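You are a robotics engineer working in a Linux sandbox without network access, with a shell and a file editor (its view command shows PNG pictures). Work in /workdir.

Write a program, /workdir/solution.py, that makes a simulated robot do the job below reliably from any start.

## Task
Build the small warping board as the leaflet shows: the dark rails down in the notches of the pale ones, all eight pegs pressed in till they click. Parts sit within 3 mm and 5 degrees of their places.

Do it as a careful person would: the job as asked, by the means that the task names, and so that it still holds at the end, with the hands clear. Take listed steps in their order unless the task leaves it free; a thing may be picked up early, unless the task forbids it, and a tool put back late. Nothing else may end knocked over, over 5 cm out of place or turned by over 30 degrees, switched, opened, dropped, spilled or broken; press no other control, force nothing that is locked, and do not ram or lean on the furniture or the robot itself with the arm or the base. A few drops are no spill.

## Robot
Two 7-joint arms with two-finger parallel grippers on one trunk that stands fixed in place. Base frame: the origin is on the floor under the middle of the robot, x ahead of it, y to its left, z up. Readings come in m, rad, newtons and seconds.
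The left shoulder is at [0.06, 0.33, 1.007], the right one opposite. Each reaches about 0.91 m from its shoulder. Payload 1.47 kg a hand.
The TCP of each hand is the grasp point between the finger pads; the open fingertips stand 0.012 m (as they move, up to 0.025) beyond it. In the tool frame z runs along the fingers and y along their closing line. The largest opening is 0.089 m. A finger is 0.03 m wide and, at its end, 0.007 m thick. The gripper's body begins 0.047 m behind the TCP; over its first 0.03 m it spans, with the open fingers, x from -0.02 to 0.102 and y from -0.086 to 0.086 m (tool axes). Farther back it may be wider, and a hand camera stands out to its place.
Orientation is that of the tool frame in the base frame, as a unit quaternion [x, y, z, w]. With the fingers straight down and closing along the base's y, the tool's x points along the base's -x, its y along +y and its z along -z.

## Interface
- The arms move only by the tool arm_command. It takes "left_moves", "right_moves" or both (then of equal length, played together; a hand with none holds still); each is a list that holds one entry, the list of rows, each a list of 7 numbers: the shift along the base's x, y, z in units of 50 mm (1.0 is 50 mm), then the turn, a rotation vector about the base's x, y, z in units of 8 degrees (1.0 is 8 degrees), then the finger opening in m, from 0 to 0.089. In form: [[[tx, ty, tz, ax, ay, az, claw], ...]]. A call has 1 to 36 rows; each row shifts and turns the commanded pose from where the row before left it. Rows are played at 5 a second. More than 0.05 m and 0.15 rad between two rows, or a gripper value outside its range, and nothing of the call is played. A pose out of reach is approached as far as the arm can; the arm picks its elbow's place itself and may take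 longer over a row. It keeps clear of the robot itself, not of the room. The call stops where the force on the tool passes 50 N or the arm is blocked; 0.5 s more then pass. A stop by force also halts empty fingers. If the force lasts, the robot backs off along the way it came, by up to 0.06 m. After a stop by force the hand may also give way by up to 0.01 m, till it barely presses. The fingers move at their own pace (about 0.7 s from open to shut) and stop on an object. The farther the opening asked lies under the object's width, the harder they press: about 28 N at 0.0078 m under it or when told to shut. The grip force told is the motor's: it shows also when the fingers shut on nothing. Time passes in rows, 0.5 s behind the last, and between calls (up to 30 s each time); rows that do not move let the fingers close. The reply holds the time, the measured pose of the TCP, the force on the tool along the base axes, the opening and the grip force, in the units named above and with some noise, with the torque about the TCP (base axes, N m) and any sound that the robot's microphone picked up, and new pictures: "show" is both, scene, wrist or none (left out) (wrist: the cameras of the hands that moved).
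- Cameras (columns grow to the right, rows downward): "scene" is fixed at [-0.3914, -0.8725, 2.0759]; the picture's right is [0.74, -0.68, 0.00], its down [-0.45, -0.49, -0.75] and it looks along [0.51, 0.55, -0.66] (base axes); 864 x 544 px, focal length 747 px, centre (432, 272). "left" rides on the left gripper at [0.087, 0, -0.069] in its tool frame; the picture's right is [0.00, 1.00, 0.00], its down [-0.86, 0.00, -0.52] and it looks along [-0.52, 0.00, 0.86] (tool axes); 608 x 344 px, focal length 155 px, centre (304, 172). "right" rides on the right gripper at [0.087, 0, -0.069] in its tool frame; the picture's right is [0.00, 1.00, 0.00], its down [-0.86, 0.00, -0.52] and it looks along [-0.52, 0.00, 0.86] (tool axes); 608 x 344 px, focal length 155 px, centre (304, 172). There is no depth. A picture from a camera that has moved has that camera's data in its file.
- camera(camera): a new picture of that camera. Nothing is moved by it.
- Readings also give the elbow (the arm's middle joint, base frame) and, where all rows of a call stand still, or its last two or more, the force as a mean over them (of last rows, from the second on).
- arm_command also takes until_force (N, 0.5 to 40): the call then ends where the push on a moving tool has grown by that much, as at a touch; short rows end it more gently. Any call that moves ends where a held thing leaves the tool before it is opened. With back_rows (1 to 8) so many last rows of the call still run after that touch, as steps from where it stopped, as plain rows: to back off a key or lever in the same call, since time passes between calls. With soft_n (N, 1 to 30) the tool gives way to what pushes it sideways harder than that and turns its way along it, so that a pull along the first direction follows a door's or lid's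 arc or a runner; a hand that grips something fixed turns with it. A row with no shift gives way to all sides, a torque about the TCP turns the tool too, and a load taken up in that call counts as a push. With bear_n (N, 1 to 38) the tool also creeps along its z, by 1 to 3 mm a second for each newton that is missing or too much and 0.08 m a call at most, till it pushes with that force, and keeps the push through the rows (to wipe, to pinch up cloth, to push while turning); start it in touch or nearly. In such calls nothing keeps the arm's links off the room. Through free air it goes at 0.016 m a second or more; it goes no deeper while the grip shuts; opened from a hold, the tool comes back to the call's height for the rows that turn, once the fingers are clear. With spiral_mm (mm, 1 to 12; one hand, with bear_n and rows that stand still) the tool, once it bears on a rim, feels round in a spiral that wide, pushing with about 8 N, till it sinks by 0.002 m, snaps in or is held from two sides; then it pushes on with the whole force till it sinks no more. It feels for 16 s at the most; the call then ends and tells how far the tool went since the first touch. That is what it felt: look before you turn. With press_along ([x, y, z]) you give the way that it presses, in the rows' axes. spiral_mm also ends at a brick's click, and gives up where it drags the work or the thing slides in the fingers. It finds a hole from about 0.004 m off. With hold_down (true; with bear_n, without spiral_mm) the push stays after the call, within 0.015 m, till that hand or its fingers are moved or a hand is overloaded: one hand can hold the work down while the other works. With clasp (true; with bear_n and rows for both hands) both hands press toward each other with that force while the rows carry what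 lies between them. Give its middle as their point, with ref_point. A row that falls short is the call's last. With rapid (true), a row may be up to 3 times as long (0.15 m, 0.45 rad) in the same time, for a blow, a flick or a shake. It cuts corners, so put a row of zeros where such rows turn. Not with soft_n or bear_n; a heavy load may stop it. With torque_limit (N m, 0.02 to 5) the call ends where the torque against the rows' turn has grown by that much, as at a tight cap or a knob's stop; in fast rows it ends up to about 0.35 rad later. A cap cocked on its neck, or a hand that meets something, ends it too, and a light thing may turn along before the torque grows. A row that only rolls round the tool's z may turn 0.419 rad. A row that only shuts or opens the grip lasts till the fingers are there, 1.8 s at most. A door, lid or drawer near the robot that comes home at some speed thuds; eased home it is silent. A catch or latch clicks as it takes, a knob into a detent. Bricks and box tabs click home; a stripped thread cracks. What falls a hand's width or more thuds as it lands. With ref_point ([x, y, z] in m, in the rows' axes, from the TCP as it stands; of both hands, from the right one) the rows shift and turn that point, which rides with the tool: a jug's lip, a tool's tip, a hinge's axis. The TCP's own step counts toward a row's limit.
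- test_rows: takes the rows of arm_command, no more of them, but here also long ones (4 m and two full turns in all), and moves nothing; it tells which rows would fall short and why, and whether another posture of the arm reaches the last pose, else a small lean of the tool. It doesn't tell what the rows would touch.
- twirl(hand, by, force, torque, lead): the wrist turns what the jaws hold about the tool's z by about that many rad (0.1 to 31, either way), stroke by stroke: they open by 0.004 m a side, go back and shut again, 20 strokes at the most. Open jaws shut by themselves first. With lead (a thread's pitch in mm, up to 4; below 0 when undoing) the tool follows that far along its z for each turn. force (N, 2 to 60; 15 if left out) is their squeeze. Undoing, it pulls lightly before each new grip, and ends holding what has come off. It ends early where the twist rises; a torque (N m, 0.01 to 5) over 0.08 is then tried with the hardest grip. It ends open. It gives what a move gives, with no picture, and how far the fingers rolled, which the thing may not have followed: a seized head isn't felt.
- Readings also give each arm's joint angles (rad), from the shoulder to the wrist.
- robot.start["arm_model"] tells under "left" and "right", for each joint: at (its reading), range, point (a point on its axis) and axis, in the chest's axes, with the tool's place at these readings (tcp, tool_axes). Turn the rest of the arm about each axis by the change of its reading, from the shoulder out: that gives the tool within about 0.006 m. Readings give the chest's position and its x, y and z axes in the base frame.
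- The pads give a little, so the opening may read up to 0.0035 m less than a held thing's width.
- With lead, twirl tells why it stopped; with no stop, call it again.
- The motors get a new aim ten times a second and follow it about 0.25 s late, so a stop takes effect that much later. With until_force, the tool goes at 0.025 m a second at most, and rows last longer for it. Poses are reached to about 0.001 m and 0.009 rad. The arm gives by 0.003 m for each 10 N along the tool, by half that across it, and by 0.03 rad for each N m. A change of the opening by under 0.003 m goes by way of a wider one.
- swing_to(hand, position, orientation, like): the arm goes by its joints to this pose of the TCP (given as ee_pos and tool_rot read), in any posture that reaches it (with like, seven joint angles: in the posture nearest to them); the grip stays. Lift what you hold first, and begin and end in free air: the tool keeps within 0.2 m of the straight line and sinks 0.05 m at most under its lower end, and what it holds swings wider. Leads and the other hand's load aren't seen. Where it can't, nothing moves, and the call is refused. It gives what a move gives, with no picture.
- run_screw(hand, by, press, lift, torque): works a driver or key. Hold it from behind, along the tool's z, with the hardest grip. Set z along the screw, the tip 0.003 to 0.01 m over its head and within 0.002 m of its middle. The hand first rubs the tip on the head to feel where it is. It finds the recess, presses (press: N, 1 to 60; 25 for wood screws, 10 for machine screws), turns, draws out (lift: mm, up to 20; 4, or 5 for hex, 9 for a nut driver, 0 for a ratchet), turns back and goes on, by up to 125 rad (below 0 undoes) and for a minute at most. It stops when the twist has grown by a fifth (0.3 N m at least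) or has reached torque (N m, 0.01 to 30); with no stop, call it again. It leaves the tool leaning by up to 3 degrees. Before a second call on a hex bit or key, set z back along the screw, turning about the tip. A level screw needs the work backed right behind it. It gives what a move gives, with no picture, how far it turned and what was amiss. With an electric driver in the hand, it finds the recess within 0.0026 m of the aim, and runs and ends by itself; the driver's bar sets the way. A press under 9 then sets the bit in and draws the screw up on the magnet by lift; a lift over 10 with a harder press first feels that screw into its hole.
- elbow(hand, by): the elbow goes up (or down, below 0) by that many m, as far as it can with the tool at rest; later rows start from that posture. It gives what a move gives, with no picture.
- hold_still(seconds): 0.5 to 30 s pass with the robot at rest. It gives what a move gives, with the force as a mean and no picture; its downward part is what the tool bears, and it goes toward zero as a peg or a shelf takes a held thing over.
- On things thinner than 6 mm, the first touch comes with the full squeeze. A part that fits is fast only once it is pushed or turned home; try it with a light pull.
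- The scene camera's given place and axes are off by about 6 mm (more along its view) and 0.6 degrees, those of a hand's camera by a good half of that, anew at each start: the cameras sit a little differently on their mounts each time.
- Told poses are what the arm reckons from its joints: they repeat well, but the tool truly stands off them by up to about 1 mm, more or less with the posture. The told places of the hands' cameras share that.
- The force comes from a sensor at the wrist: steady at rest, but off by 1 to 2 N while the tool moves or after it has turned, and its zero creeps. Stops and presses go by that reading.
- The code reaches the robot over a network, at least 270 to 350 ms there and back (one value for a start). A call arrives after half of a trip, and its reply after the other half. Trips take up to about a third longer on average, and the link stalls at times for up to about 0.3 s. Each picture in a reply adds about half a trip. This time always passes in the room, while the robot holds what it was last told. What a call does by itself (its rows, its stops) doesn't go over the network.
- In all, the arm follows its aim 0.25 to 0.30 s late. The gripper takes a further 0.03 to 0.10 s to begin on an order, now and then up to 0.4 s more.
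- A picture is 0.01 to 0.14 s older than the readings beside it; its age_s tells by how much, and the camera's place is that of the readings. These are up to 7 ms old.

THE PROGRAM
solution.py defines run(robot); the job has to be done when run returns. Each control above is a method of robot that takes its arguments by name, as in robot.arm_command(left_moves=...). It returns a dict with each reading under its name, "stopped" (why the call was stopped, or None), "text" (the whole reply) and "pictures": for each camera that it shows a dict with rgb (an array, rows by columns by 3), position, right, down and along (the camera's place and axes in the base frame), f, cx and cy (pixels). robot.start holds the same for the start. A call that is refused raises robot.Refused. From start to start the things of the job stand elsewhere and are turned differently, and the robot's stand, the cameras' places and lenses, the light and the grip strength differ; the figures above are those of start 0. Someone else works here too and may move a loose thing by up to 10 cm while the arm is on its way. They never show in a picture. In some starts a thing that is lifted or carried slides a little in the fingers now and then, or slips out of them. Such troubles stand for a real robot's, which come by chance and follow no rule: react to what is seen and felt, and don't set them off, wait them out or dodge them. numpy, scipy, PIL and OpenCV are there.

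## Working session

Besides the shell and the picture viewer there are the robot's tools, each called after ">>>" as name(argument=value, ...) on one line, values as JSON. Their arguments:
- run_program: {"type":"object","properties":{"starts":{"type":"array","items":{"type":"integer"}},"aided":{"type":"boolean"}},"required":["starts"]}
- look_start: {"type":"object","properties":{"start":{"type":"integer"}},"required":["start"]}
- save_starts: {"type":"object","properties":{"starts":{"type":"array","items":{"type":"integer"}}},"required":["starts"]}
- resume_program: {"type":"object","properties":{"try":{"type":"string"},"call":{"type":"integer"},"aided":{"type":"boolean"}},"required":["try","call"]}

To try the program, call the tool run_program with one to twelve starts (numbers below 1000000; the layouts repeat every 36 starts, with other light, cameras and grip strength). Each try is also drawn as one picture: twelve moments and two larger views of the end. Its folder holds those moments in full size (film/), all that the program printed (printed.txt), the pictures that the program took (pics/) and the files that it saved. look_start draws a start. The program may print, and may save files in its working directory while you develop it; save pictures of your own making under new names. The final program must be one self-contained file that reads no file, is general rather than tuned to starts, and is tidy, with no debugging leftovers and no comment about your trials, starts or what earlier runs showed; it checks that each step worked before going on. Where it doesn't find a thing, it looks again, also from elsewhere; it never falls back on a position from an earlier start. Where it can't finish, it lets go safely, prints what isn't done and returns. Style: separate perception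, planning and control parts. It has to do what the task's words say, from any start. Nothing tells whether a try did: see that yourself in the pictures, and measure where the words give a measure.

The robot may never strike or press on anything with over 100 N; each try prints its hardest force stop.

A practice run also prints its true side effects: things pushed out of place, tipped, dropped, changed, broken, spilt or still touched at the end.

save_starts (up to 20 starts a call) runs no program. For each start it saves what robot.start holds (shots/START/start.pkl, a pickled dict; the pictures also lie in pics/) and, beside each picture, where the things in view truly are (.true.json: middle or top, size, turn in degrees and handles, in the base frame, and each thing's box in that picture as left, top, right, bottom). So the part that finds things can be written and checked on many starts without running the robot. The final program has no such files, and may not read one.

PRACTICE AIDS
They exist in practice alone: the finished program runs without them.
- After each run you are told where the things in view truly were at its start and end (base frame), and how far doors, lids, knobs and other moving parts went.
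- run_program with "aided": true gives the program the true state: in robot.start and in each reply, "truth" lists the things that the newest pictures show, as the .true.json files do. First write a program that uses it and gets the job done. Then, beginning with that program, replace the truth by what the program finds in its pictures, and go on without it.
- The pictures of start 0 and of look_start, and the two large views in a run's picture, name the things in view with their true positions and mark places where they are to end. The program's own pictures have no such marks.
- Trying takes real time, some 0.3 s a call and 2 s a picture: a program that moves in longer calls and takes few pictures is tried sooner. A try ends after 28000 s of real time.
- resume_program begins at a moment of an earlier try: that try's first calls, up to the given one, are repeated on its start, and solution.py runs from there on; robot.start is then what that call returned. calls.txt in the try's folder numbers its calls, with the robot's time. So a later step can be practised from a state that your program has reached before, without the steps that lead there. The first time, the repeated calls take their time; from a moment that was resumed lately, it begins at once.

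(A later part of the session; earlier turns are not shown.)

```bash
cd /workdir/dev; cat src/20_vision.py
```

```text
# =============================================================================
# Perception: colours, fitting the shapes to pictures, and finding things
# =============================================================================

WOOD_HUES = {"dark": (0.25, 0.475), "peg": (0.475, 0.625), "pale": (0.60, 0.90)}
GAMMA = 2.2
WRIST_FROM_ROW = 0.80  # share of a hand picture's height below which the wrist hides the room


Calibration = namedtuple("Calibration", "mount zoom shift", defaults=(Pose(), 1.0, np.zeros(2)))


class View:
    """A hand camera's picture, balanced so that the table is white."""

    def __init__(self, hand, picture, tool, calibration, table_z):
        axes = np.stack([picture["right"], picture["down"], picture["along"]], 1)
        self.hand = hand
        self.told_camera = Pose(picture["position"], Rotation.from_matrix(axes).as_matrix())
        self.told_tool = self.tool = tool
        self.told_focal, self.told_centre = picture["f"], np.array([picture["cx"], picture["cy"]]) - 0.5
        self.camera = self.told_camera @ calibration.mount
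        self.focal, self.centre = self.told_focal * calibration.zoom, self.told_centre + calibration.shift
        self.image = np.asarray(picture["rgb"], np.float32)
        self.image = self.image / self._table_colour(table_z)
        self.looks_like = self._classify()

    def calibration(self):
        """How the camera differs from its told data, as far as fits have found out."""
        told_mount = self.told_tool.inverse() @ self.told_camera
        return Calibration((self.tool @ told_mount).inverse() @ self.camera,
                           self.focal / self.told_focal, self.centre - self.told_centre)

    def _table_colour(self, table_z):
        x, y = np.meshgrid(*(np.linspace(-0.2, 0.2, 40) + c for c in self.tool.p[:2]))
        pixels, seen = self.project(np.stack([x, y, np.full_like(x, table_z)], -1))
        colours = self.sample(self.image, pixels)[seen] if seen.sum() > 100 else self.image.reshape(-1, 3)
        return np.median(colours[colours[:, 2] >= np.percentile(colours[:, 2], 65)], 0)

    def _classify(self):
        red, green, blue = np.moveaxis(cv2.GaussianBlur(self.image, (0, 0), 0.6), 2, 0)
        chroma = red - blue
        saturation = chroma / (red + 0.05)
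        hue = (green - blue) / np.maximum(chroma, 0.02)
        wood = ramp(saturation, 0.12, 0.32) * ramp(chroma, 0.09, 0.17)
        maps = {kind: wood * ramp(hue, low - 0.025, low + 0.025) * ramp(hue, high + 0.025, high - 0.025)
                for kind, (low, high) in WOOD_HUES.items()}
        maps["stand"] = ramp(saturation, 0.08, 0.0) * ramp(green, 0.78, 0.62) * ramp(green, 0.12, 0.2)
        maps["table"] = ramp(np.abs(saturation), 0.2, 0.1) * ramp(green, 0.65, 0.8)
        maps["black"] = ramp(red, 0.30, 0.22) * ramp(chroma, 0.09, 0.05)
        maps["wood"] = ramp(saturation, 0.06, 0.34) * ramp(chroma, 0.04, 0.14)
        return {name: values.astype(np.float32) for name, values in maps.items()}

    def project(self, points):
        """Pixels of the points, and whether they lie in the usable part of the picture."""
        local = self.camera.local(points)
        pixels = self.centre + self.focal * local[..., :2] / np.maximum(local[..., 2:], 0.01)
        rows, columns = self.image.shape[:2]
        inside = (pixels > 2).all(-1) & (pixels < (columns - 3, rows * WRIST_FROM_ROW)).all(-1)
        return pixels, inside & (local[..., 2] > 0.02)

    def rays(self, pixels):
        flat = (pixels - self.centre) / self.focal
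        return unit(np.concatenate([flat, np.ones_like(flat[..., :1])], -1) @ self.camera.R.T)

    @staticmethod
    def sample(image, pixels):
        """Values at a two-dimensional array of pixels."""
        return cv2.remap(image, pixels.astype(np.float32), None, cv2.INTER_LINEAR,
                         borderMode=cv2.BORDER_REPLICATE)


def ray_depths(body, origin, rays):
    """How far each ray goes before it meets the body (inf if it misses)."""
    start, rays = body.pose.local(origin), rays @ body.pose.R + 1e-12
    if body.kind != "peg":
        cuts = (BOXES[body.kind][:, :, None, :] - start) / rays
        enter, leave = cuts.min(1).max(-1), cuts.max(1).min(-1)
    else:
        radius, low, high = np.array(PEG_CYLINDERS).T[:, :, None]
        a, b = (rays[:, :2] ** 2).sum(1), rays[:, :2] @ start[:2]
        root = np.sqrt(np.maximum(b ** 2 - a * (start[:2] @ start[:2] - radius ** 2), 0))
        caps = np.sort([(low - start[2]) / rays[:, 2], (high - start[2]) / rays[:, 2]], 0)
        enter, leave = np.maximum((-b - root) / a, caps[0]), np.minimum((-b + root) / a, caps[1])
    return np.where((enter < leave) & (enter > 0), enter, np.inf).min(0)


def trace(view, pixels, scene):
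    """For each pixel the depth and the index of the nearest body of the scene (-1: none)."""
    rays = view.rays(pixels.reshape(-1, 2))
    depths = np.array([ray_depths(body, view.camera.p, rays) for body in scene])
    nearest = np.where(np.isfinite(depths.min(0)), depths.argmin(0), -1)
    return depths.min(0).reshape(pixels.shape[:-1]), nearest.reshape(pixels.shape[:-1])


def line_samples(a, b, spacing=0.004):
    """Rows of (point, tangent) along an edge, leaving out its ends."""
    a, b = np.array(a, float), np.array(b, float)
    length = np.linalg.norm(b - a)
    shares = np.linspace(0.003 / length, 1 - 0.003 / length, max(2, int(length / spacing)))
    return np.hstack([a + np.outer(shares, b - a), np.tile(unit(b - a), (len(shares), 1))])


def circle_samples(centre, radius, count=20):
    outward = np.array([heading(a) for a in np.arange(count) * 2 * np.pi / count])
    return np.hstack([np.array(centre) + radius * outward, np.cross(UP, outward)])


def prism_samples(outline, width):
    edges = [line_samples((x, -width / 2, z), (x, width / 2, z), 0.003) for x, z in outline]
    for (x0, z0), (x1, z1) in zip(outline, np.roll(outline, 1, 0)):
        edges += [line_samples((x0, y, z0), (x1, y, z1)) for y in (-width / 2, width / 2)]
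    return np.vstack(edges)


EDGES = {kind: prism_samples(rail_outline(kind), RAIL_WIDTH) for kind in RAIL_LENGTH}
EDGES["stand"] = prism_samples(np.array([(-1, -1), (1, -1), (1, 1), (-1, 1)]) * STAND_SIZE[::2] / 2,
                               STAND_SIZE[1])
RIMS = {kind: np.vstack([circle_samples(hole, HOLE_RADIUS) for hole in rail_holes(kind)])
        for kind in RAIL_LENGTH}


def peg_edges(eye):
    """A peg's rims, and its outline as seen from a point in its own frame."""
    edges = []
    for radius, low, high in PEG_CYLINDERS:
        edges += [circle_samples(z * UP, radius, 28) for z in (low, high)]
        spread = np.arccos(min(radius / max(np.linalg.norm(eye[:2]), 1e-6), 1))
        for side in (radius * heading(bearing(eye) + sign * spread) for sign in (-1, 1)):
            edges.append(line_samples(side + low * UP, side + high * UP))
    return np.vstack(edges)


Edges = namedtuple("Edges", "points pixels normals is_rim crosswise on_wood")


def visible_edges(view, body, scene):
    """The points of a body's outline and hole rims that should stand out, with outward normals."""
    edges = peg_edges(body.pose.local(view.camera.p)) if body.kind == "peg" else EDGES[body.kind]
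    samples = np.vstack([edges, RIMS.get(body.kind, np.empty((0, 6)))])
    is_rim = np.arange(len(samples)) >= len(edges)
    points = body.pose(samples[:, :3])
    pixels, usable = view.project(points)
    tangents = unit(view.project(body.pose(samples[:, :3] + 1e-4 * samples[:, 3:]))[0] - pixels)
    normals = tangents[:, ::-1] * (1, -1)
    steps = np.array([-2.5, -0.15, 0, 0.15, 2.5])
    depths, owners = trace(view, pixels[:, None] + steps[:, None] * normals[:, None], scene)
    distances = np.linalg.norm(points - view.camera.p, axis=1)
    alike = np.array([other.kind == body.kind for other in scene] + [False])[owners]
    hidden = (depths < distances[:, None] - 0.001) & (owners != scene.index(body))
    usable &= ~hidden.any(1) & (depths[:, 2] > distances - 0.001)
    forward = alike[:, :2].all(1) & ~alike[:, 3:].any(1)
    backward = alike[:, 3:].all(1) & ~alike[:, :2].any(1)
    normals[backward & ~is_rim] *= -1
    usable &= np.where(is_rim, view.focal * HOLE_RADIUS / distances > 2.5, forward | backward)
    crosswise = np.abs(samples[:, 5 if body.kind == "peg" else 3]) < 0.7
    on_wood = np.array([other.kind not in (body.kind, "stand") for other in scene] + [False])[owners].any(1)
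    return Edges(*(values[usable] for values in (points, pixels, normals, is_rim, crosswise, on_wood)))


def find_edges(view, kind, edges, span):
    """How many pixels along its normal each edge truly lies; whether it shows; whether fingers hide it."""
    steps = np.arange(-span - 3, span + 3.25, 0.5)
    across = edges.pixels[:, None] + steps[:, None] * edges.normals[:, None]
    colour = view.sample(view.image, across)
    chroma = colour[..., 0] - colour[..., 2]
    likeness = np.select([edges.is_rim[:, None], edges.on_wood[:, None] | (kind == "stand")],
                         [chroma / np.maximum(chroma.max(1, keepdims=True), 0.15),
                          view.sample(view.looks_like[kind], across)],
                         view.sample(view.looks_like["wood"], across))
    drop = cv2.filter2D(likeness, -1, np.array([[1, 1, 1, 1, 0, -1, -1, -1, -1]]) / 4)
    best = 6 + (drop * (1 - 0.3 * (steps / span) ** 2))[:, 6:-6].argmax(1)
    rows, window = np.arange(len(best))[:, None], best[:, None] + np.arange(-5, 6)
    near = colour[rows, window] ** GAMMA
    contrast = near[:, :2].mean(1) - near[:, -2:].mean(1)
    slope = np.maximum(np.einsum("nsc,nc->ns", near[:, :-2] - near[:, 2:], contrast), 0)
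    weight = np.maximum(slope - 0.4 * slope.max(1, keepdims=True), 0) + 1e-9
    offsets = (weight * steps[window[:, 1:-1]]).sum(1) / weight.sum(1)
    black = view.sample(view.looks_like["black"], across)[rows, window] > 0.5
    covered = np.where(edges.is_rim, black[:, 0], black.any(1))
    return offsets, (drop[rows[:, 0], best] > 0.3) & ~covered, covered


Matches = namedtuple("Matches", "view body points targets normals found crosswise")


def match_edges(view, body, scene, span):
    """Pairs points on the body (in its own frame) with the pixels where their edges show."""
    edges = visible_edges(view, body, scene)
    if len(edges.points) < 8:
        return None
    offsets, found, covered = find_edges(view, body.kind, edges, span)
    columns = (body.pose.local(edges.points), edges.pixels + offsets[:, None] * edges.normals,
               edges.normals, found, edges.crosswise)
    return Matches(view, body, *(values[~covered] for values in columns))


def misfits(matches):
    """The points, their distances in pixels from their edges, and those distances' gradients."""
    view, points = matches.view, matches.body.pose(matches.points)
    pixels = view.project(points)[0]
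    inward = -((pixels - view.centre) * matches.normals).sum(1, keepdims=True)
    gradients = np.hstack([view.focal * matches.normals, inward]) / view.camera.local(points)[:, 2:]
    return points, ((pixels - matches.targets) * matches.normals).sum(1), gradients @ view.camera.R.T


class Freedom:
    """A rigid motion that a fit may choose, with the likely size of its three shifts and turns.

    It moves bodies about a frame, or cameras about their own frames. A camera's
    hand goes along with it unless the freedom is that of its mount.
    """

    def __init__(self, spread, bodies=(), frame=None, views=(), mount=False):
        self.spread = np.array(spread, float)
        self.bodies, self.frame, self.views, self.mount = list(bodies), frame, list(views), mount
        self.used = np.zeros(6)

    def _effect(self, frame, points, gradients):
        moments = np.cross(points - frame.p, gradients)
        return np.hstack([gradients @ frame.R, moments @ frame.R]) * self.spread

    def jacobian(self, matches, points, gradients):
        result = np.zeros((len(points), 6))
        if matches.body in self.bodies:
            result += self._effect(self.frame, points, gradients)
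        if matches.view in self.views:
            result -= self._effect(matches.view.camera, points, gradients)
        return result

    def apply(self, step):
        self.used += step
        shift, turn = np.split(step * self.spread, 2)

        def moved(pose, frame):
            return pose.turned(frame.R @ turn, frame.p).shifted(frame.R @ shift)

        for body in self.bodies:
            body.pose = moved(body.pose, self.frame)
        if self.bodies:
            self.frame = self.frame.shifted(self.frame.R @ shift)
        for view in self.views:
            if not self.mount:
                view.tool = moved(view.tool, view.camera)
            view.camera = moved(view.camera, view.camera)


class LensFreedom(Freedom):
    """The freedom of a camera's focal length and picture centre."""

    def __init__(self, views):
        super().__init__([0.004, 0.3, 0.3, 0, 0, 0], views=views)

    def jacobian(self, matches, points, gradients):
        result = np.zeros((len(points), 6))
        if matches.view in self.views:
            result[:, 0] = ((matches.targets - matches.view.centre) * matches.normals).sum(1)
            result[:, 1:3] = matches.normals
        return result * self.spread

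    def apply(self, step):
        self.used += step
        for view in self.views:
            view.focal *= 1 + step[0] * self.spread[0]
            view.centre = view.centre + (step * self.spread)[1:3]


def sliding(bodies, shift=0.005, turn=0.05):
    """The freedom of things that lie on the table and move as one with the first."""
    return Freedom([shift, shift, 0, 0, 0, turn], bodies, Pose(bodies[0].pose.p))


def tumbling(body):
    """The freedom of a thing that may lie in any way."""
    return Freedom([0.01] * 3 + [0.15] * 3, [body], Pose(body.corners().mean(0)))


def arm_play(view, held=()):
    """The freedom of a hand to stand slightly off the pose that its arm tells."""
    return Freedom([0.0004] * 3 + [0.001] * 3, held, view.camera, [view])


class Agreement:
    """How well a body's edges lie on those in the pictures."""

    def __init__(self, matched):
        nothing = [np.zeros(0, bool)]
        good = np.concatenate([m.found & (np.abs(misfits(m)[1]) < 0.8) for m in matched] + nothing)
        crosswise = np.concatenate([m.crosswise for m in matched] + nothing)
        self.expected, self.count = len(good), int(good.sum())
        self.share = self.count / max(self.expected, 1)
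        if crosswise.sum() >= 10:  # only ends and holes show a shift along the body's length
            self.share = min(self.share, 1.3 * good[crosswise].mean())


def fit(views, bodies, scene, freedoms, spans=(6, 3, 2)):
    """Uses the freedoms to lay the bodies' edges on those in the views; gives each one's agreement."""
    for span in spans:
        matched = [m for view in views for body in bodies if (m := match_edges(view, body, scene, span))]
        for tolerance in (span / 2, span / 3, span / 5) if freedoms else ():
            normal = np.eye(6 * len(freedoms))
            pull = np.concatenate([freedom.used for freedom in freedoms])
            for matches in matched:
                points, errors, gradients = misfits(matches)
                jacobian = np.hstack([f.jacobian(matches, points, gradients) for f in freedoms])
                weighted = jacobian.T * 3 * matches.found / (1 + (errors / tolerance) ** 2)
                normal += weighted @ jacobian
                pull += weighted @ errors
            for freedom, step in zip(freedoms, -np.linalg.solve(normal, pull).reshape(-1, 6)):
                freedom.apply(step)
    return {body: Agreement([m for m in matched if m.body is body]) for body in bodies}


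class TopMap:
    """A grid over the space before the robot, for laying pictures out as if seen from above."""

    CELL = 0.0025
    X, Y = np.meshgrid(np.arange(0.35, 1.15, CELL), np.arange(-0.8, 0.8, CELL), indexing="ij")

    @classmethod
    def layer(cls, views, name, z):
        """How much each cell at height z looks like `name` in the views that show it."""
        points = np.stack([cls.X, cls.Y, np.full_like(cls.X, z)], -1)
        least, total, count = np.ones_like(cls.X), np.zeros_like(cls.X), np.zeros_like(cls.X)
        for view in views:
            pixels, seen = view.project(points)
            values = view.sample(view.looks_like[name], pixels)
            least = np.where(seen, np.minimum(least, values), least)
            total += seen * values
            count += seen
        return ((count > 0) * (least + total / np.maximum(count, 1)) / 2).astype(np.float32)

    @classmethod
    def bars(cls, layer, length, width, count, step=5 * DEG):
        """The best (score, x, y, yaw) of bars of that size which stand out in a layer."""
        reach = int((np.hypot(length, width) / 2 + 0.02) / cls.CELL)
        x, y = np.mgrid[-reach:reach + 1, -reach:reach + 1] * cls.CELL

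        def inside(x, y, yaw, margin):
            c, s = np.cos(yaw), np.sin(yaw)
            return (np.abs(c * x + s * y) < length / 2 + margin) & (np.abs(c * y - s * x) < width / 2 + margin)

        yaws, scores = np.arange(0, np.pi, step), []
        for yaw in yaws:
            bar, border = inside(x, y, yaw, 0), inside(x, y, yaw, 0.014) & ~inside(x, y, yaw, 0.002)
            scores.append(cv2.filter2D(layer, -1, bar / bar.sum() - 0.5 * border / border.sum(),
                                       borderType=cv2.BORDER_CONSTANT))
        score, best_yaw, found = np.max(scores, 0), yaws[np.argmax(scores, 0)], []
        for _ in range(count):
            cell = np.unravel_index(score.argmax(), score.shape)
            found.append((float(score[cell]), cls.X[cell], cls.Y[cell], best_yaw[cell]))
            score[inside(cls.X - cls.X[cell], cls.Y - cls.Y[cell], best_yaw[cell], 0.005)] = -1
        return found
```

```bash
cd /workdir/dev; cat src/30_bench.py
```

```text
Load = namedtuple("Load", "hand body pose")  # a held body and its pose in the tool's frame
Area = namedtuple("Area", "pose half_size")  # a rectangle on the table
CONFIRMED = 0.45  # share of a body's edges that have to agree with a picture


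class Bench:
    """What is known of the table and the things on it."""

    def __init__(self):
        self.calibration = {hand: Calibration() for hand in SIDE}
        self.table_z = 0.75
        self.table_limits = None
        self.leaflet = None
        self.stand = None
        self.rails, self.pegs = [], []
        self.load = None

    @property
    def bodies(self):
        return self.rails + self.pegs + ([self.stand] if self.stand else [])

    @property
    def resting(self):
        return [body for body in self.bodies if not self.holds(body)]

    @property
    def rail_z(self):
        return self.table_z + RAIL_HEIGHT / 2

    def holds(self, body):
        return self.load is not None and self.load.body is body

    def of_kind(self, kind):
        return [body for body in self.bodies if body.kind == kind]

    def with_pegs(self, body):
        return [body] + [peg for peg in self.pegs if peg.holder is body]

    def lies_flat(self, rail):
        return not self.holds(rail) and rail.pose.R[2, 2] > 0.9999 and abs(rail.pose.p[2] - self.rail_z) < 1e-4

    def lay_flat(self, rail):
        rail.pose = Pose.level(rail.pose.p, rail.pose.yaw).at_height(self.rail_z)

    def relocate(self, body, pose):
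        motion = pose @ body.pose.inverse()
        for part in self.with_pegs(body):
            part.pose = motion @ part.pose

    def view(self, hand, picture, tool):
        return View(hand, picture, tool, self.calibration[hand], self.table_z)

    # ---- first acquaintance -------------------------------------------------

    def discover(self, views):
        """Finds the table, the rails and the stand with its pegs; tells whether all were there."""
        def overlap(z):
            return float((TopMap.layer(views, "pale", z) > 0.7).sum())

        self.table_z = max(np.arange(0.70, 0.83, 0.01), key=overlap) - 0.015
        self.rails, self.pegs, self.stand = [], [], None
        for kind in ("pale", "pale", "dark", "dark"):
            pose = self._search_rail(views, kind, self.bodies)
            if pose is None:
                return False
            self.rails.append(Body(kind, pose))
        self.table_z = float(np.median([rail.pose.p[2] for rail in self.rails])) - RAIL_HEIGHT / 2
        for rail in self.rails:
            self.lay_flat(rail)
        self.stand = Body("stand", Pose())
        self.pegs = [Body("peg", Pose((x, y, STAND_SIZE[2] / 2 - TENON_LENGTH)), self.stand)
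                     for x, y in STAND_SOCKETS]
        return self._search_stand(views)

    def calibrate(self, views):
        """Finds the cameras' errors and the table's height; tells whether all views agree."""
        everything = Freedom([0, 0, 0.01, 0, 0, 0], self.bodies, Pose())
        freedoms = [everything, *(sliding([rail]) for rail in self.rails), *map(arm_play, views)]
        for hand in SIDE:
            own = [view for view in views if view.hand == hand]
            freedoms += [Freedom([0.003] * 3 + [0.006] * 3, views=own, mount=True), LensFreedom(own)]
        fit(views, self.rails, self.bodies, freedoms, (9, 4, 2, 2))
        self.table_z = self.rails[0].pose.p[2] - RAIL_HEIGHT / 2
        self.calibration.update({view.hand: view.calibration() for view in views})
        checks = [fit([view], self.rails, self.bodies, [], (2,)).values() for view in views]
        return all(sum(a.count for a in check) > 0.6 * sum(a.expected for a in check) for check in checks)

    def measure_surroundings(self, views):
        """Finds the usable part of the table, and the leaflet by its print."""
        corners = np.vstack([body.corners() for body in self.bodies])
        low, high = corners.min(0), corners.max(0)
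        xs, ys = TopMap.X[:, 0], TopMap.Y[0]
        known = [self._hidden_cells(view) for view in views]
        top = np.all([(TopMap.layer([view], "table", self.table_z) > 0.3) | hidden
                      for view, hidden in zip(views, known)], 0)
        off_table = top[:, (ys > low[1]) & (ys < high[1])].mean(1) < 0.6
        near = xs[off_table & (xs < low[0] + 0.03)].max(initial=xs[0])
        off_table = top[(xs > near + 0.01) & (xs < near + 0.08)].mean(0) < 0.5
        right = ys[off_table & (ys < low[1] + 0.03)].max(initial=low[1] - 0.1)
        self.table_limits = np.array([(near, right), (max(high[0], near + 0.35), high[1] + 0.02)])

        view, hidden = max(zip(views, known), key=lambda pair: pair[0].camera.p[1])
        printed = (TopMap.layer([view], "wood", self.table_z) > 0.7) & ~hidden
        printed &= (TopMap.X > near + 0.15) & (TopMap.Y > right + 0.05) & (TopMap.Y < high[1] + 0.15)
        printed = cv2.morphologyEx(printed.astype(np.uint8), cv2.MORPH_OPEN, np.ones((3, 3))) > 0
        if printed.any():
            front = TopMap.X[printed].min()
            span = TopMap.Y[printed & (TopMap.X < front + 0.08)]
            self.leaflet = Area(Pose((front + 0.065, (span.min() + span.max()) / 2, self.table_z)),
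                                np.array([0.1, np.ptp(span) / 2 + 0.03]))

    def _hidden_cells(self, view):
        """The cells of the table that the view does not show, or only beside or behind known things."""
        covered = np.zeros(view.image.shape[:2], np.uint8)
        for body in self.bodies:
            cv2.fillConvexPoly(covered, cv2.convexHull(view.project(body.corners())[0].astype(np.int32)), 1)
        pixels, seen = view.project(np.stack([TopMap.X, TopMap.Y, np.full_like(TopMap.X, self.table_z)], -1))
        return ~seen | (view.sample(cv2.dilate(covered, np.ones((7, 7))), pixels) > 0)

    # ---- keeping track ------------------------------------------------------

    def track(self, views):
        """Refines the poses of all things in the views; gives each body's agreement."""
        before = {body: body.pose for body in self.resting}
        roots = [body for body in self.resting if body.holder is None]
        freedoms = [sliding(self.with_pegs(body)) if body is self.stand or self.lies_flat(body)
                    else tumbling(body) for body in roots]
        bodies, carrier = self.resting, None
        for view in views:
            if self.load and self.load.hand == view.hand:
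                carrier = view
                self._search_load(view)
                bodies = self.bodies
                freedoms += [arm_play(view, [self.load.body]), self._play_in_fingers(view)]
            else:
                freedoms.append(arm_play(view))
        agreement = fit(views, bodies, self.bodies, freedoms)
        for root in roots:
            group = self.with_pegs(root)
            if not any(agreement[body].share > CONFIRMED and agreement[body].count > 20 for body in group):
                self.relocate(root, before[root])
        if carrier and agreement[self.load.body].share > CONFIRMED:
            self.load = self.load._replace(pose=carrier.tool.inverse() @ self.load.body.pose)
        return agreement

    def missing(self, agreement):
        """The resting things that should show plainly and do not."""
        return [body for body in self.resting
                if agreement[body].expected >= (25 if body.kind == "peg" else 50) and agreement[body].share < 0.3]

    def _play_in_fingers(self, view):
        return Freedom([0.004, 0.0003, 0.004, 0.004, 0.05, 0.004], [self.load.body], view.tool)

    def _search_load(self, view):
        """Puts the held body where it fits the view best, in case it slid in the fingers."""
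        body, best = self.load.body, (-1, None)
        expected = view.tool @ self.load.pose
        lengthwise = expected.R[:, 2 if body.kind == "peg" else 0]
        slides = sorted(itertools.product(range(-3, 4), range(2), range(-2, 3)), key=np.linalg.norm)
        for along, down, tip in slides:
            body.pose = expected.turned(0.12 * tip * view.tool.R[:, 1], view.tool([0, 0, 0.012]))
            body.pose = body.pose.shifted(0.007 * along * lengthwise + 0.006 * down * view.tool.R[:, 2])
            result = fit([view], [body], self.bodies, [self._play_in_fingers(view)], (9, 4, 2))[body]
            score = result.share * min(result.count / 12, 1) - 0.03 * np.linalg.norm((along, down, tip))
            if score > best[0]:
                best = (score, body.pose)
            if score > 0.65:
                break
        body.pose = best[1]

    def search(self, views, lost):
        """Looks for rails or the stand anywhere on the table; gives those that are still lost."""
        lost = list(lost)
        for rail in [body for body in lost if body in self.rails]:
            pose = self._search_rail(views, rail.kind, [body for body in self.bodies if body not in lost])
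            if pose is not None:
                if pose.R[:, 0] @ rail.pose.R[:, 0] < 0:
                    pose = pose @ Pose.level((0, 0, 0), np.pi)
                self.relocate(rail, pose)
                if rail.corners()[:, 2].max() < self.table_z + RAIL_HEIGHT + 0.006:
                    self.lay_flat(rail)
                lost.remove(rail)
        if self.stand in lost and self._search_stand(views):
            lost.remove(self.stand)
        return lost

    def _search_rail(self, views, kind, known):
        """The pose of the best-fitting rail of that kind which is none of the known ones."""
        twins = [body for body in known if body.kind == kind]
        layer = TopMap.layer(views, kind, self.table_z + 0.015)
        best = (CONFIRMED, None)
        for score, x, y, yaw in TopMap.bars(layer, RAIL_LENGTH[kind], RAIL_WIDTH, 4):
            rail = Body(kind, Pose.level((x, y, self.rail_z), yaw))
            if score > 0.3 and not any(np.linalg.norm(rail.pose.p - twin.pose.p) < 0.025 for twin in twins):
                fit(views, [rail], known + [rail], [sliding([rail], 0.02, 0.1)], (8, 4))
                result = fit(views, [rail], known + [rail], [tumbling(rail)])[rail]
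                if result.share > best[0] and result.count > 60:
                    best = (result.share, rail.pose)
        return best[1]

    def _search_stand(self, views):
        top = self.table_z + STAND_SIZE[2]
        layer = np.minimum(TopMap.layer(views, "stand", top) + TopMap.layer(views, "peg", top), 1)
        group, old = self.with_pegs(self.stand), self.stand.pose
        for _, x, y, yaw in TopMap.bars(layer, *STAND_SIZE[:2], 4):
            yaw = old.yaw + wrap(yaw - old.yaw, np.pi)
            self.relocate(self.stand, Pose.level((x, y, top - STAND_SIZE[2] / 2), yaw))
            results = fit(views, group, self.bodies, [sliding(group, 0.02, 0.1)], (8, 5, 3, 2)).values()
            if sum(a.count for a in results) > max(CONFIRMED * sum(a.expected for a in results), 40):
                return True
        self.relocate(self.stand, old)
        return False
```

```bash
cd /workdir/dev; cat src/40_plan.py
```

```text
# =============================================================================
# Planning: reach, clearance, the board's site, and the next step
# =============================================================================

FINGER_TIP = 0.0245  # how far the fingertips stand beyond the TCP
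PAD_MIDDLE = np.array([0, 0, 0.006])
RAIL_OPENING, PEG_OPENING = 0.052, 0.031
PEG_GRIP_HEIGHT = 0.075
PEG_LEANS = np.array([15, 25, 35, 45]) * DEG
BOARD_HALF_SIZE = np.array([RAIL_LENGTH["pale"], RAIL_LENGTH["dark"]]) / 2

RailMove = namedtuple("RailMove", "rail hand grip target joins")  # grip: the tool in the rail's frame
RailDrag = namedtuple("RailDrag", "rail hand touch shift")  # touch: the tool in the rail's frame
PegMove = namedtuple("PegMove", "peg hand lean hole")
Hole = namedtuple("Hole", "rail x")


class Reach:
    """Where the arms can bring their tools."""

    def __init__(self, start):
        model = start["arm_model"]
        self.shoulder = {hand: np.add(start["chest position"], model[hand]["point"][0]) for hand in SIDE}
        joints = np.array(model["right"]["point"])
        self.length = np.linalg.norm(joints[3] - joints[0]) + np.linalg.norm(joints[4] - joints[3])
        wrist_to_tool = np.array(model["right"]["tcp"]) - joints[5]
        self.wrist_back = abs(wrist_to_tool @ model["right"]["axis"][6])
        self.wrist_aside = np.sqrt(wrist_to_tool @ wrist_to_tool - self.wrist_back ** 2)

    def radius(self, hand, points):
        return np.linalg.norm((points - self.shoulder[hand])[..., :2], axis=-1)

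    def outward(self, hand, point):
        return bearing(point - self.shoulder[hand])

    def slack(self, hand, tool):
        """How much farther the arm could stretch; below zero if it cannot take the pose."""
        if abs(wrap(tool_yaw(tool) - self.outward(hand, tool.p))) > 125 * DEG:
            return -1.0
        line = tool.p - self.wrist_back * tool.R[:, 2] - self.shoulder[hand]
        across = np.linalg.norm(line @ tool.R[:, :2])
        return self.length - 0.008 - np.hypot(line @ tool.R[:, 2], across - self.wrist_aside)


def tool_yaw(tool):
    return wrap(bearing(tool.R[:, 1]) + np.pi / 2)


def hand_boxes(opening):
    """The fingers, knuckles, body, camera and wrist as boxes in the tool's frame."""
    half = opening / 2
    finger = np.array([[(-0.015, half, -0.012), (0.015, half + 0.007, FINGER_TIP)],
                       [(-0.012, half, -0.012), (0.012, half + 0.014, 0.015)],
                       [(-0.017, half, -0.030), (0.017, half + 0.023, -0.012)],
                       [(-0.017, half, -0.075), (0.017, half + 0.053, -0.030)]])
    rest = [[(-0.022, -0.052, -0.077), (0.040, 0.052, -0.045)],
            [(0.060, -0.022, -0.130), (0.125, 0.022, -0.047)],
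            [(-0.045, -0.055, -0.190), (0.075, 0.055, -0.077)],
            [(-0.135, -0.100, -0.310), (0.060, 0.100, -0.190)]]
    return np.concatenate([finger, finger * (1, -1, 1), rest])


def box_distance(points, boxes):
    """The least distance between any point and any box; below zero inside."""
    excess = np.abs(points[:, None] - boxes.mean(1)) - np.abs(boxes[:, 1] - boxes[:, 0]) / 2
    distances = np.linalg.norm(np.maximum(excess, 0), axis=-1) + np.minimum(excess.max(-1), 0)
    return distances.min(initial=1.0)


def lattice(low, high, spacing):
    axes = [np.linspace(a, b, int(np.ceil((b - a) / spacing)) + 1) for a, b in zip(low, high)]
    return np.stack(np.meshgrid(*axes), -1).reshape(-1, len(axes))


CLOUDS = {kind: lattice(*BOUNDS[kind], 0.0101) for kind in BOXES}
CLOUDS["peg"] = np.vstack([circle_samples(z * UP, PEG_RADIUS, 8)[:, :3] for z in np.linspace(0, PEG_LENGTH, 10)])


class Space:
    """The obstacles on the table, as points."""

    def __init__(self, bench, without=()):
        self.table_z = bench.table_z
        clouds = [body.pose(CLOUDS[body.kind]) for body in bench.resting if body not in without]
        if bench.leaflet:
            depth, width = bench.leaflet.half_size
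            y, z = lattice((-width, 0), (width, 0.28), 0.015).T
            clouds.append(bench.leaflet.pose(np.stack([0.65 * z - depth, y, z], 1)))
        self.points = np.vstack(clouds + [np.empty((0, 3))])

    def _clearance(self, pose, boxes):
        points = pose.local(self.points)
        near = ((points > boxes.min((0, 1)) - 0.03) & (points < boxes.max((0, 1)) + 0.03)).all(1)
        return min(box_distance(points[near], boxes), 0.03)

    def hand_clearance(self, tool, opening):
        return self._clearance(tool, hand_boxes(opening))

    def body_clearance(self, kind, pose):
        return self._clearance(pose, BOUNDS[kind][None])


def footprint(kind, pose):
    if kind == "peg":
        axis = pose.R[:, 2] * PEG_LENGTH / 2
        return Area(Pose.level(pose.p + axis, bearing(axis)), np.array([np.hypot(*axis[:2]), 0]) + PEG_RADIUS)
    return Area(Pose.level(pose.p, pose.yaw), BOUNDS[kind][1, :2])


def gap_between(a, b):
    """The gap between two areas along the side that parts them best; below zero if they overlap."""
    axes = np.hstack([a.pose.R[:2, :2], b.pose.R[:2, :2]])
    extents = np.concatenate([a.half_size, b.half_size]) @ np.abs(axes.T @ axes)
    return (np.abs((a.pose.p - b.pose.p)[:2] @ axes) - extents).max()


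def slots(site, kind):
    """The two places of that kind of rail in a board whose middle is the site."""
    if kind == "pale":
        return [site @ Pose((0, sign * NOTCH_AT["dark"], 0)) for sign in (1, -1)]
    return [site @ Pose.level((sign * NOTCH_AT["pale"], 0, 0), np.pi / 2) for sign in (1, -1)]


def reversed_rail(pose):
    return pose @ Pose.level((0, 0, 0), np.pi)


def joints(kind, pose):
    return pose([(-NOTCH_AT[kind], 0, 0), (NOTCH_AT[kind], 0, 0)])


def offset_from(rail, slot):
    """How far the rail's joints are from their places in a slot, whichever way round it lies."""
    own, wanted = joints(rail.kind, rail.pose), joints(rail.kind, slot)
    return min(np.linalg.norm(own - ends, axis=1).max() for ends in (wanted, wanted[::-1]))


def hole_mouth(hole):
    return hole.rail.pose((hole.x, 0, RAIL_HEIGHT / 2))


def peg_tool(tip, yaw, lean):
    """The tool that holds an upright peg whose tip is at that point."""
    tool = tool_pose(tip + PEG_GRIP_HEIGHT * UP, yaw, lean)
    return tool.shifted(-tool.R @ PAD_MIDDLE)


class Planner:
    """Chooses the next step from the state of the bench, and the ways to carry it out."""

    def __init__(self, bench, reach):
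        self.bench, self.reach = bench, reach

    # ---- ways through the air -----------------------------------------------

    def route(self, hand, start, goal, opening):
        """Poses that lead to the goal as low as is safe: up, across and down."""
        space = Space(self.bench)
        load = self.bench.load if self.bench.load and self.bench.load.hand == hand else None

        def room(tool):
            free = min(space.hand_clearance(tool, opening), 0.012 + self.reach.slack(hand, tool))
            if load:
                held = Body(load.body.kind, tool @ load.pose)
                free = min(free, space.body_clearance(held.kind, held.pose),
                           held.corners()[:, 2].min() - space.table_z)
            return free

        def least_room(way, enough):
            least = 1.0
            for a, b in zip(way, way[1:]):
                length = np.linalg.norm(b.p - a.p) + 0.15 * np.linalg.norm(rotation_vector(b.R @ a.R.T))
                for share in np.linspace(0, 1, int(length / 0.012) + 2):
                    least = min(least, room(a.toward(b, share)))
                    if least <= enough:
                        return least
            return least

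        outward = self.reach.outward(hand, (start.p + goal.p) / 2)
        turn = wrap(tool_yaw(goal) - outward) - wrap(tool_yaw(start) - outward)
        best = (-np.inf, None)
        for height in np.arange(min(start.p[2], goal.p[2]), max(start.p[2], goal.p[2]) + 0.16, 0.012):
            up, over = (pose.at_height(max(pose.p[2], height)) for pose in (start, goal))
            middle = up.turned(turn / 2 * UP).toward(over.turned(-turn / 2 * UP), 0.5)
            for detour in (0, -0.04, 0.04, -0.09):
                way = [up, middle.shifted(detour * heading(outward)), over]
                free = least_room(way, best[0] + 0.001)
                if free > best[0] + 0.001:
                    best = (free, way if detour or abs(turn) > 2.5 else way[::2])
                if best[0] > 0.009:
                    return [pose for pose in best[1] if min(np.linalg.norm(pose.p - end.p)
                                                           for end in (start, goal)) > 1e-6
                            or pose is way[1]] + [goal]
        return best[1] + [goal]

    # ---- the site -----------------------------------------------------------

    def margin_on_table(self, area):
        extent = np.abs(area.pose.R[:2, :2]) @ area.half_size
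        low, high = self.bench.table_limits
        return min((area.pose.p[:2] - extent - low).min(), (high - area.pose.p[:2] - extent).min())

    def gap_to_fixtures(self, area):
        fixtures = [footprint("stand", self.bench.stand.pose)] + [self.bench.leaflet] * bool(self.bench.leaflet)
        return min(gap_between(area, fixture) for fixture in fixtures)

    def sits_in(self, rail, slot, tolerance):
        return self.bench.lies_flat(rail) and offset_from(rail, slot) < tolerance

    def crossings(self):
        """The two places of dark rails across the pale rails' notches, as those lie now."""
        first, second = (joints("pale", rail.pose) for rail in self.bench.of_kind("pale"))
        if (first[1] - first[0]) @ (second[1] - second[0]) < 0:
            second = second[::-1]
        return [Pose.level((a + b) / 2, bearing(b - a)) for a, b in zip(first, second)]

    def joined_rails(self):
        """The dark rails that lie in the notches of both pale rails."""
        return [rail for rail in self.bench.of_kind("dark")
                if any(self.sits_in(rail, slot, 0.003) for slot in self.crossings())]

    def _strain(self, points):
        """For each hand and point, a cost that grows as the arm has to stretch."""
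        radii = np.array([self.reach.radius(hand, np.array(points)) for hand in SIDE])
        return (np.maximum(radii - 0.72, 0) / 0.1) ** 2 + 20 * (radii > 0.845)

    def _site_cost(self, site):
        area = Area(site, BOARD_HALF_SIZE)
        margin, gap = self.margin_on_table(area), self.gap_to_fixtures(area)
        if margin < 0.006 or gap < 0.012:
            return np.inf
        cost = 2 * ramp(margin, 0.05, 0) + ramp(gap, 0.04, 0)
        holes = site([(x * sx, NOTCH_AT["dark"] * sy, 0) for x in (NOTCH_AT["pale"], INNER_HOLE_AT)
                      for sx in (-1, 1) for sy in (-1, 1)])
        sockets = self.bench.stand.pose([(x, y, 0) for x, y in STAND_SOCKETS])
        strain = np.maximum(self._strain(sockets)[:, :, None], self._strain(holes)[:, None]).min(0)
        cost += 0.6 * strain[linear_sum_assignment(strain)].sum()
        places = slots(site, "pale")
        cost += sum(1.5 * (max(min(self.reach.radius(hand, slot.p) for hand in SIDE) - 0.70, 0) / 0.05) ** 2
                    for slot in places)
        cost += sum(1.5 for rail in self.bench.of_kind("pale")
                    if not any(self.sits_in(rail, slot, 0.001) for slot in places))
        cost += sum(1.5 for rail in self.bench.of_kind("dark")
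                    if gap_between(area, footprint("dark", rail.pose)) < 0.008)
        return cost

    def choose_site(self):
        """The place for the board that needs few moves and little stretching, or None."""
        pales = self.bench.of_kind("pale")
        sites = [slot for rail in pales if self.bench.lies_flat(rail) for slot in slots(rail.pose, "pale")]
        for site in sites:
            if all(any(self.sits_in(rail, slot, 0.012) for slot in slots(site, "pale")) for rail in pales):
                if np.isfinite(self._site_cost(site)):
                    return site
        near = self.bench.table_limits[0, 0]
        sites += [Pose.level((x, y, self.bench.rail_z), yaw * DEG)
                  for x in np.arange(near + 0.118, near + 0.22, 0.012)
                  for y in np.arange(-0.3, 0.3, 0.02) for yaw in (90, 80, 100, 70, 110)]
        costs = np.array([self._site_cost(site) for site in sites])
        for index in np.argsort(costs)[:np.isfinite(costs).sum()]:
            if all(self._can_reach(kind, slot) for kind in RAIL_LENGTH for slot in slots(sites[index], kind)):
                return sites[index]
        return None

    # ---- rails --------------------------------------------------------------

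    @staticmethod
    def rail_grips(farthest=0.075):
        """(cost, tool in the rail's frame) for the ways to hold a rail by its sides."""
        for lean, along, yaw in itertools.product((0, 15, 30, 42), np.arange(-3, 4) * 0.025, (0, np.pi)):
            if abs(along) < farthest + 1e-6:
                lowest = FINGER_TIP * np.cos(lean * DEG) + 0.015 * np.sin(lean * DEG)
                yield ((lean / 22) ** 2 + (along / 0.025) ** 2,
                       tool_pose((along, 0, lowest + 0.002 - RAIL_HEIGHT / 2), yaw, lean * DEG))

    def _can_reach(self, kind, pose):
        return any(self.reach.slack(hand, pose @ grip) > 0.008
                   for _, grip in self.rail_grips(0.05 if kind == "pale" else 0.025) for hand in SIDE)

    def _tool_cost(self, space, hand, tool, opening):
        slack = self.reach.slack(hand, tool)
        if slack < 0 or (free := space.hand_clearance(tool, opening)) < 0.002:
            return np.inf
        twist = wrap(tool_yaw(tool) - self.reach.outward(hand, tool.p))
        return 2 * ramp(slack, 0.03, 0) + 4 * ramp(free, 0.010, 0) + 0.25 * twist ** 2

    def _pickups(self, rail, pose):
        """(cost, hand, grip) for the ways to take the rail if it lay at that pose."""
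        if self.bench.holds(rail) and pose is rail.pose:
            return [(0, self.bench.load.hand, self.bench.load.pose.inverse())]
        space = Space(self.bench, [rail])
        options = [(cost + self._tool_cost(space, hand, pose @ grip, RAIL_OPENING), hand, grip)
                   for cost, grip in self.rail_grips() for hand in SIDE]
        return [option for option in options if np.isfinite(option[0])]

    def _direct_move(self, rail, pickups, slot, joins, space):
        """(cost, move) that takes the rail to the slot in one grip."""
        options = [(cost + self._tool_cost(space, hand, target @ grip, RAIL_OPENING)
                    + 0.5 * abs(wrap(target.yaw - rail.pose.yaw)), RailMove(rail, hand, grip, target, joins))
                   for cost, hand, grip in pickups for target in (slot, reversed_rail(slot))]
        return min(options, key=lambda option: option[0], default=(np.inf, None))

    def _park(self, rail, site, slot):
        """A move to a free place beside the site, from where one grip leads to the slot."""
        pickups = self._pickups(rail, rail.pose)
        if not pickups:
            return self._drag(rail)
        others = [footprint(body.kind, body.pose) for body in self.bench.resting if body is not rail]
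        others.append(Area(site, BOARD_HALF_SIZE))
        places = [Pose.level((x, y, self.bench.rail_z), yaw) for x, y in lattice(*self.bench.table_limits, 0.025)
                  for yaw in np.arange(6) * np.pi / 6]
        places.sort(key=lambda place: np.linalg.norm(place.p - rail.pose.p) + np.linalg.norm(place.p - slot.p)
                    + 0.1 * abs(wrap(place.yaw - slot.yaw, np.pi)) + 0.3 * self._strain([place.p]).min())
        space, later = Space(self.bench, [rail]), Space(self.bench, self.bench.rails)
        for place in places:
            area = footprint(rail.kind, place)
            if (self.margin_on_table(area) > 0.01 and self.gap_to_fixtures(area) > 0.02
                    and all(gap_between(area, other) > 0.02 for other in others)):
                cost, move = self._direct_move(rail, pickups, place, False, space)
                if np.isfinite(cost) and np.isfinite(
                        self._direct_move(rail, self._pickups(rail, place), slot, False, later)[0]):
                    return move
        return None

    def _drag(self, rail):
        """A pull with the fingertips on a rail that no hand can grip, to where one can."""
        space, touches = Space(self.bench, [rail]), []
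        for hand, along, lean in itertools.product(SIDE, (0, -0.02, 0.02, -0.055, 0.055, -0.088, 0.088), (25, 45)):
            spot = rail.pose((along, 0, RAIL_HEIGHT / 2))
            tool = tool_pose(spot, self.reach.outward(hand, spot), lean * DEG)
            tool = tool.shifted(-tool.R @ (-0.014, 0, FINGER_TIP))
            touches.append((self._tool_cost(space, hand, tool, 0) + (along / 0.04) ** 2, hand, tool))
        cost, hand, tool = min(touches, key=lambda touch: touch[0])
        options = []
        for length, angle in itertools.product((0.04, 0.08, 0.12), np.arange(12) * np.pi / 6):
            shift = length * heading(angle)
            place = rail.pose.shifted(shift)
            area = footprint(rail.kind, place)
            if (np.isfinite(cost + self._tool_cost(space, hand, tool.shifted(shift), 0))
                    and self.margin_on_table(area) > -0.001 and self.gap_to_fixtures(area) > 0.015):
                bumps = sum(space.body_clearance(rail.kind, rail.pose.shifted(share * shift)) < 0.003
                            for share in (0.33, 0.67, 1))
                grip_cost = min([option[0] for option in self._pickups(rail, place)], default=30)
                options.append((grip_cost + 10 * bumps + 20 * self.reach.radius(hand, place.p), shift))
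        if not options:
            return None
        return RailDrag(rail, hand, rail.pose.inverse() @ tool, min(options, key=lambda option: option[0])[1])

    def _fill(self, site, rails, places, joins):
        """The step that brings one of the rails to one of the places, or clears the way for it."""
        options = []
        for rail in [rail for rail in rails if self.bench.holds(rail)] or rails:
            pickups, space = self._pickups(rail, rail.pose), Space(self.bench, [rail])
            for slot in places:
                in_way = [other for other in self.bench.rails if other is not rail
                          and (rail.kind, other.kind) != ("dark", "pale")
                          and gap_between(footprint(rail.kind, slot), footprint(other.kind, other.pose)) < 0.008]
                cost, move = self._direct_move(rail, pickups, slot, joins, space)
                cost = min(cost, 50) + 100 * len(in_way) + 10 * np.linalg.norm(slot.p - rail.pose.p)
                options.append((cost, move if cost < 50 else None, rail, slot, in_way))
        for _, move, rail, slot, in_way in sorted(options, key=lambda option: option[0]):
            if in_way and not self.bench.holds(rail):
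                rail = in_way[0]
                slot = min(slots(site, rail.kind), key=lambda place: np.linalg.norm(place.p - rail.pose.p))
            step = move or self._park(rail, site, slot)
            if step:
                return step
        return None

    def rail_step(self, tolerance):
        """The next step toward the frame, if the pale rails may be that far out of line."""
        joined, pales = self.joined_rails(), self.bench.of_kind("pale")
        site = Pose.level((pales[0].pose.p + pales[1].pose.p) / 2, pales[0].pose.yaw) if joined else self.choose_site()
        if site is None:
            return None
        rails = [] if joined else [rail for rail in pales
                                   if not any(self.sits_in(rail, slot, tolerance) for slot in slots(site, "pale"))]
        if rails:
            places = [slot for slot in slots(site, "pale")
                      if not any(self.sits_in(rail, slot, tolerance) for rail in pales)]
        else:
            rails = [rail for rail in self.bench.of_kind("dark") if rail not in joined]
            places = [slot for slot in self.crossings() if not any(self.sits_in(rail, slot, 0.003) for rail in joined)]
        if self.bench.load and self.bench.load.body not in rails:
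            held = self.bench.load.body
            return self._park(held, site, slots(site, held.kind)[0])
        return self._fill(site, rails, places, joins=rails != pales)

    def joint_target(self, rail, rough):
        """The exact place near a rough one where the rail fits the pale rails as they lie now."""
        if rail.kind == "dark":
            places = self.crossings()
        else:
            other = next(pale for pale in self.bench.of_kind("pale") if pale is not rail)
            places = [other.pose @ Pose((0, sign * 2 * NOTCH_AT["dark"], 0)) for sign in (1, -1)]
        place = min(places, key=lambda pose: np.linalg.norm(pose.p - rough.p))
        return place if place.R[:, 0] @ rough.R[:, 0] > 0 else reversed_rail(place)

    # ---- pegs ---------------------------------------------------------------

    def open_holes(self):
        """The holes without a peg; those at the corners come first."""
        holes = [Hole(rail, sign * x) for kind, x in (("dark", NOTCH_AT["dark"]), ("pale", INNER_HOLE_AT))
                 for rail in self.bench.of_kind(kind) for sign in (-1, 1)]
        return [hole for hole in holes
                if not any(abs(hole.rail.pose.local(peg.pose.p)[0] - hole.x) < 0.01
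                           for peg in self.bench.with_pegs(hole.rail)[1:])]

    def best_yaw(self, space, hand, tool, axis_point):
        """(cost, tool) after the best turn of the tool about an upright axis."""
        straight = self.reach.outward(hand, axis_point) - tool_yaw(tool)
        tools = [tool.turned((straight + turn * DEG) * UP, axis_point) for turn in range(-90, 91, 10)]
        return min(((self._tool_cost(space, hand, turned, PEG_OPENING), turned) for turned in tools),
                   key=lambda option: option[0])

    def peg_step(self):
        """The next peg and its hole, such that the pegs left can still reach the holes left."""
        holes = self.open_holes()
        pegs = self.bench.with_pegs(self.bench.stand)[1:]
        if not pegs:
            return None
        tips = [hole_mouth(hole) - TENON_LENGTH * UP for hole in holes]
        strain = np.maximum(self._strain([peg.pose.p for peg in pegs])[:, :, None], self._strain(tips)[:, None])
        board = np.mean([rail.pose.p for rail in self.bench.rails], 0)
        options = []
        for (h, hand), (i, peg), (j, hole) in itertools.product(enumerate(SIDE), enumerate(pegs), enumerate(holes)):
            if hole.rail.kind == holes[0].rail.kind:
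                rest = np.delete(np.delete(strain.min(0), i, 0), j, 1)
                cost = (strain[h, i, j] + rest[linear_sum_assignment(rest)].sum()
                        + 8 * np.linalg.norm(peg.pose.p - board) - 3 * np.linalg.norm(tips[j] - self.bench.stand.pose.p)
                        + 2 * self.reach.radius(hand, peg.pose.p))
                options.append((cost, hand, peg, hole, tips[j]))
        best = (np.inf, None)
        for cost, hand, peg, hole, tip in sorted(options, key=lambda option: option[0]):
            if cost + 2 > best[0]:
                break
            space = Space(self.bench, [peg])
            for lean in PEG_LEANS:
                total = cost + 2 * lean + sum(self.best_yaw(space, hand, peg_tool(point, 0, lean), point)[0]
                                              for point in (peg.pose.p, tip))
                if total < best[0]:
                    best = (total, PegMove(peg, hand, lean, hole))
        return best[1]
```

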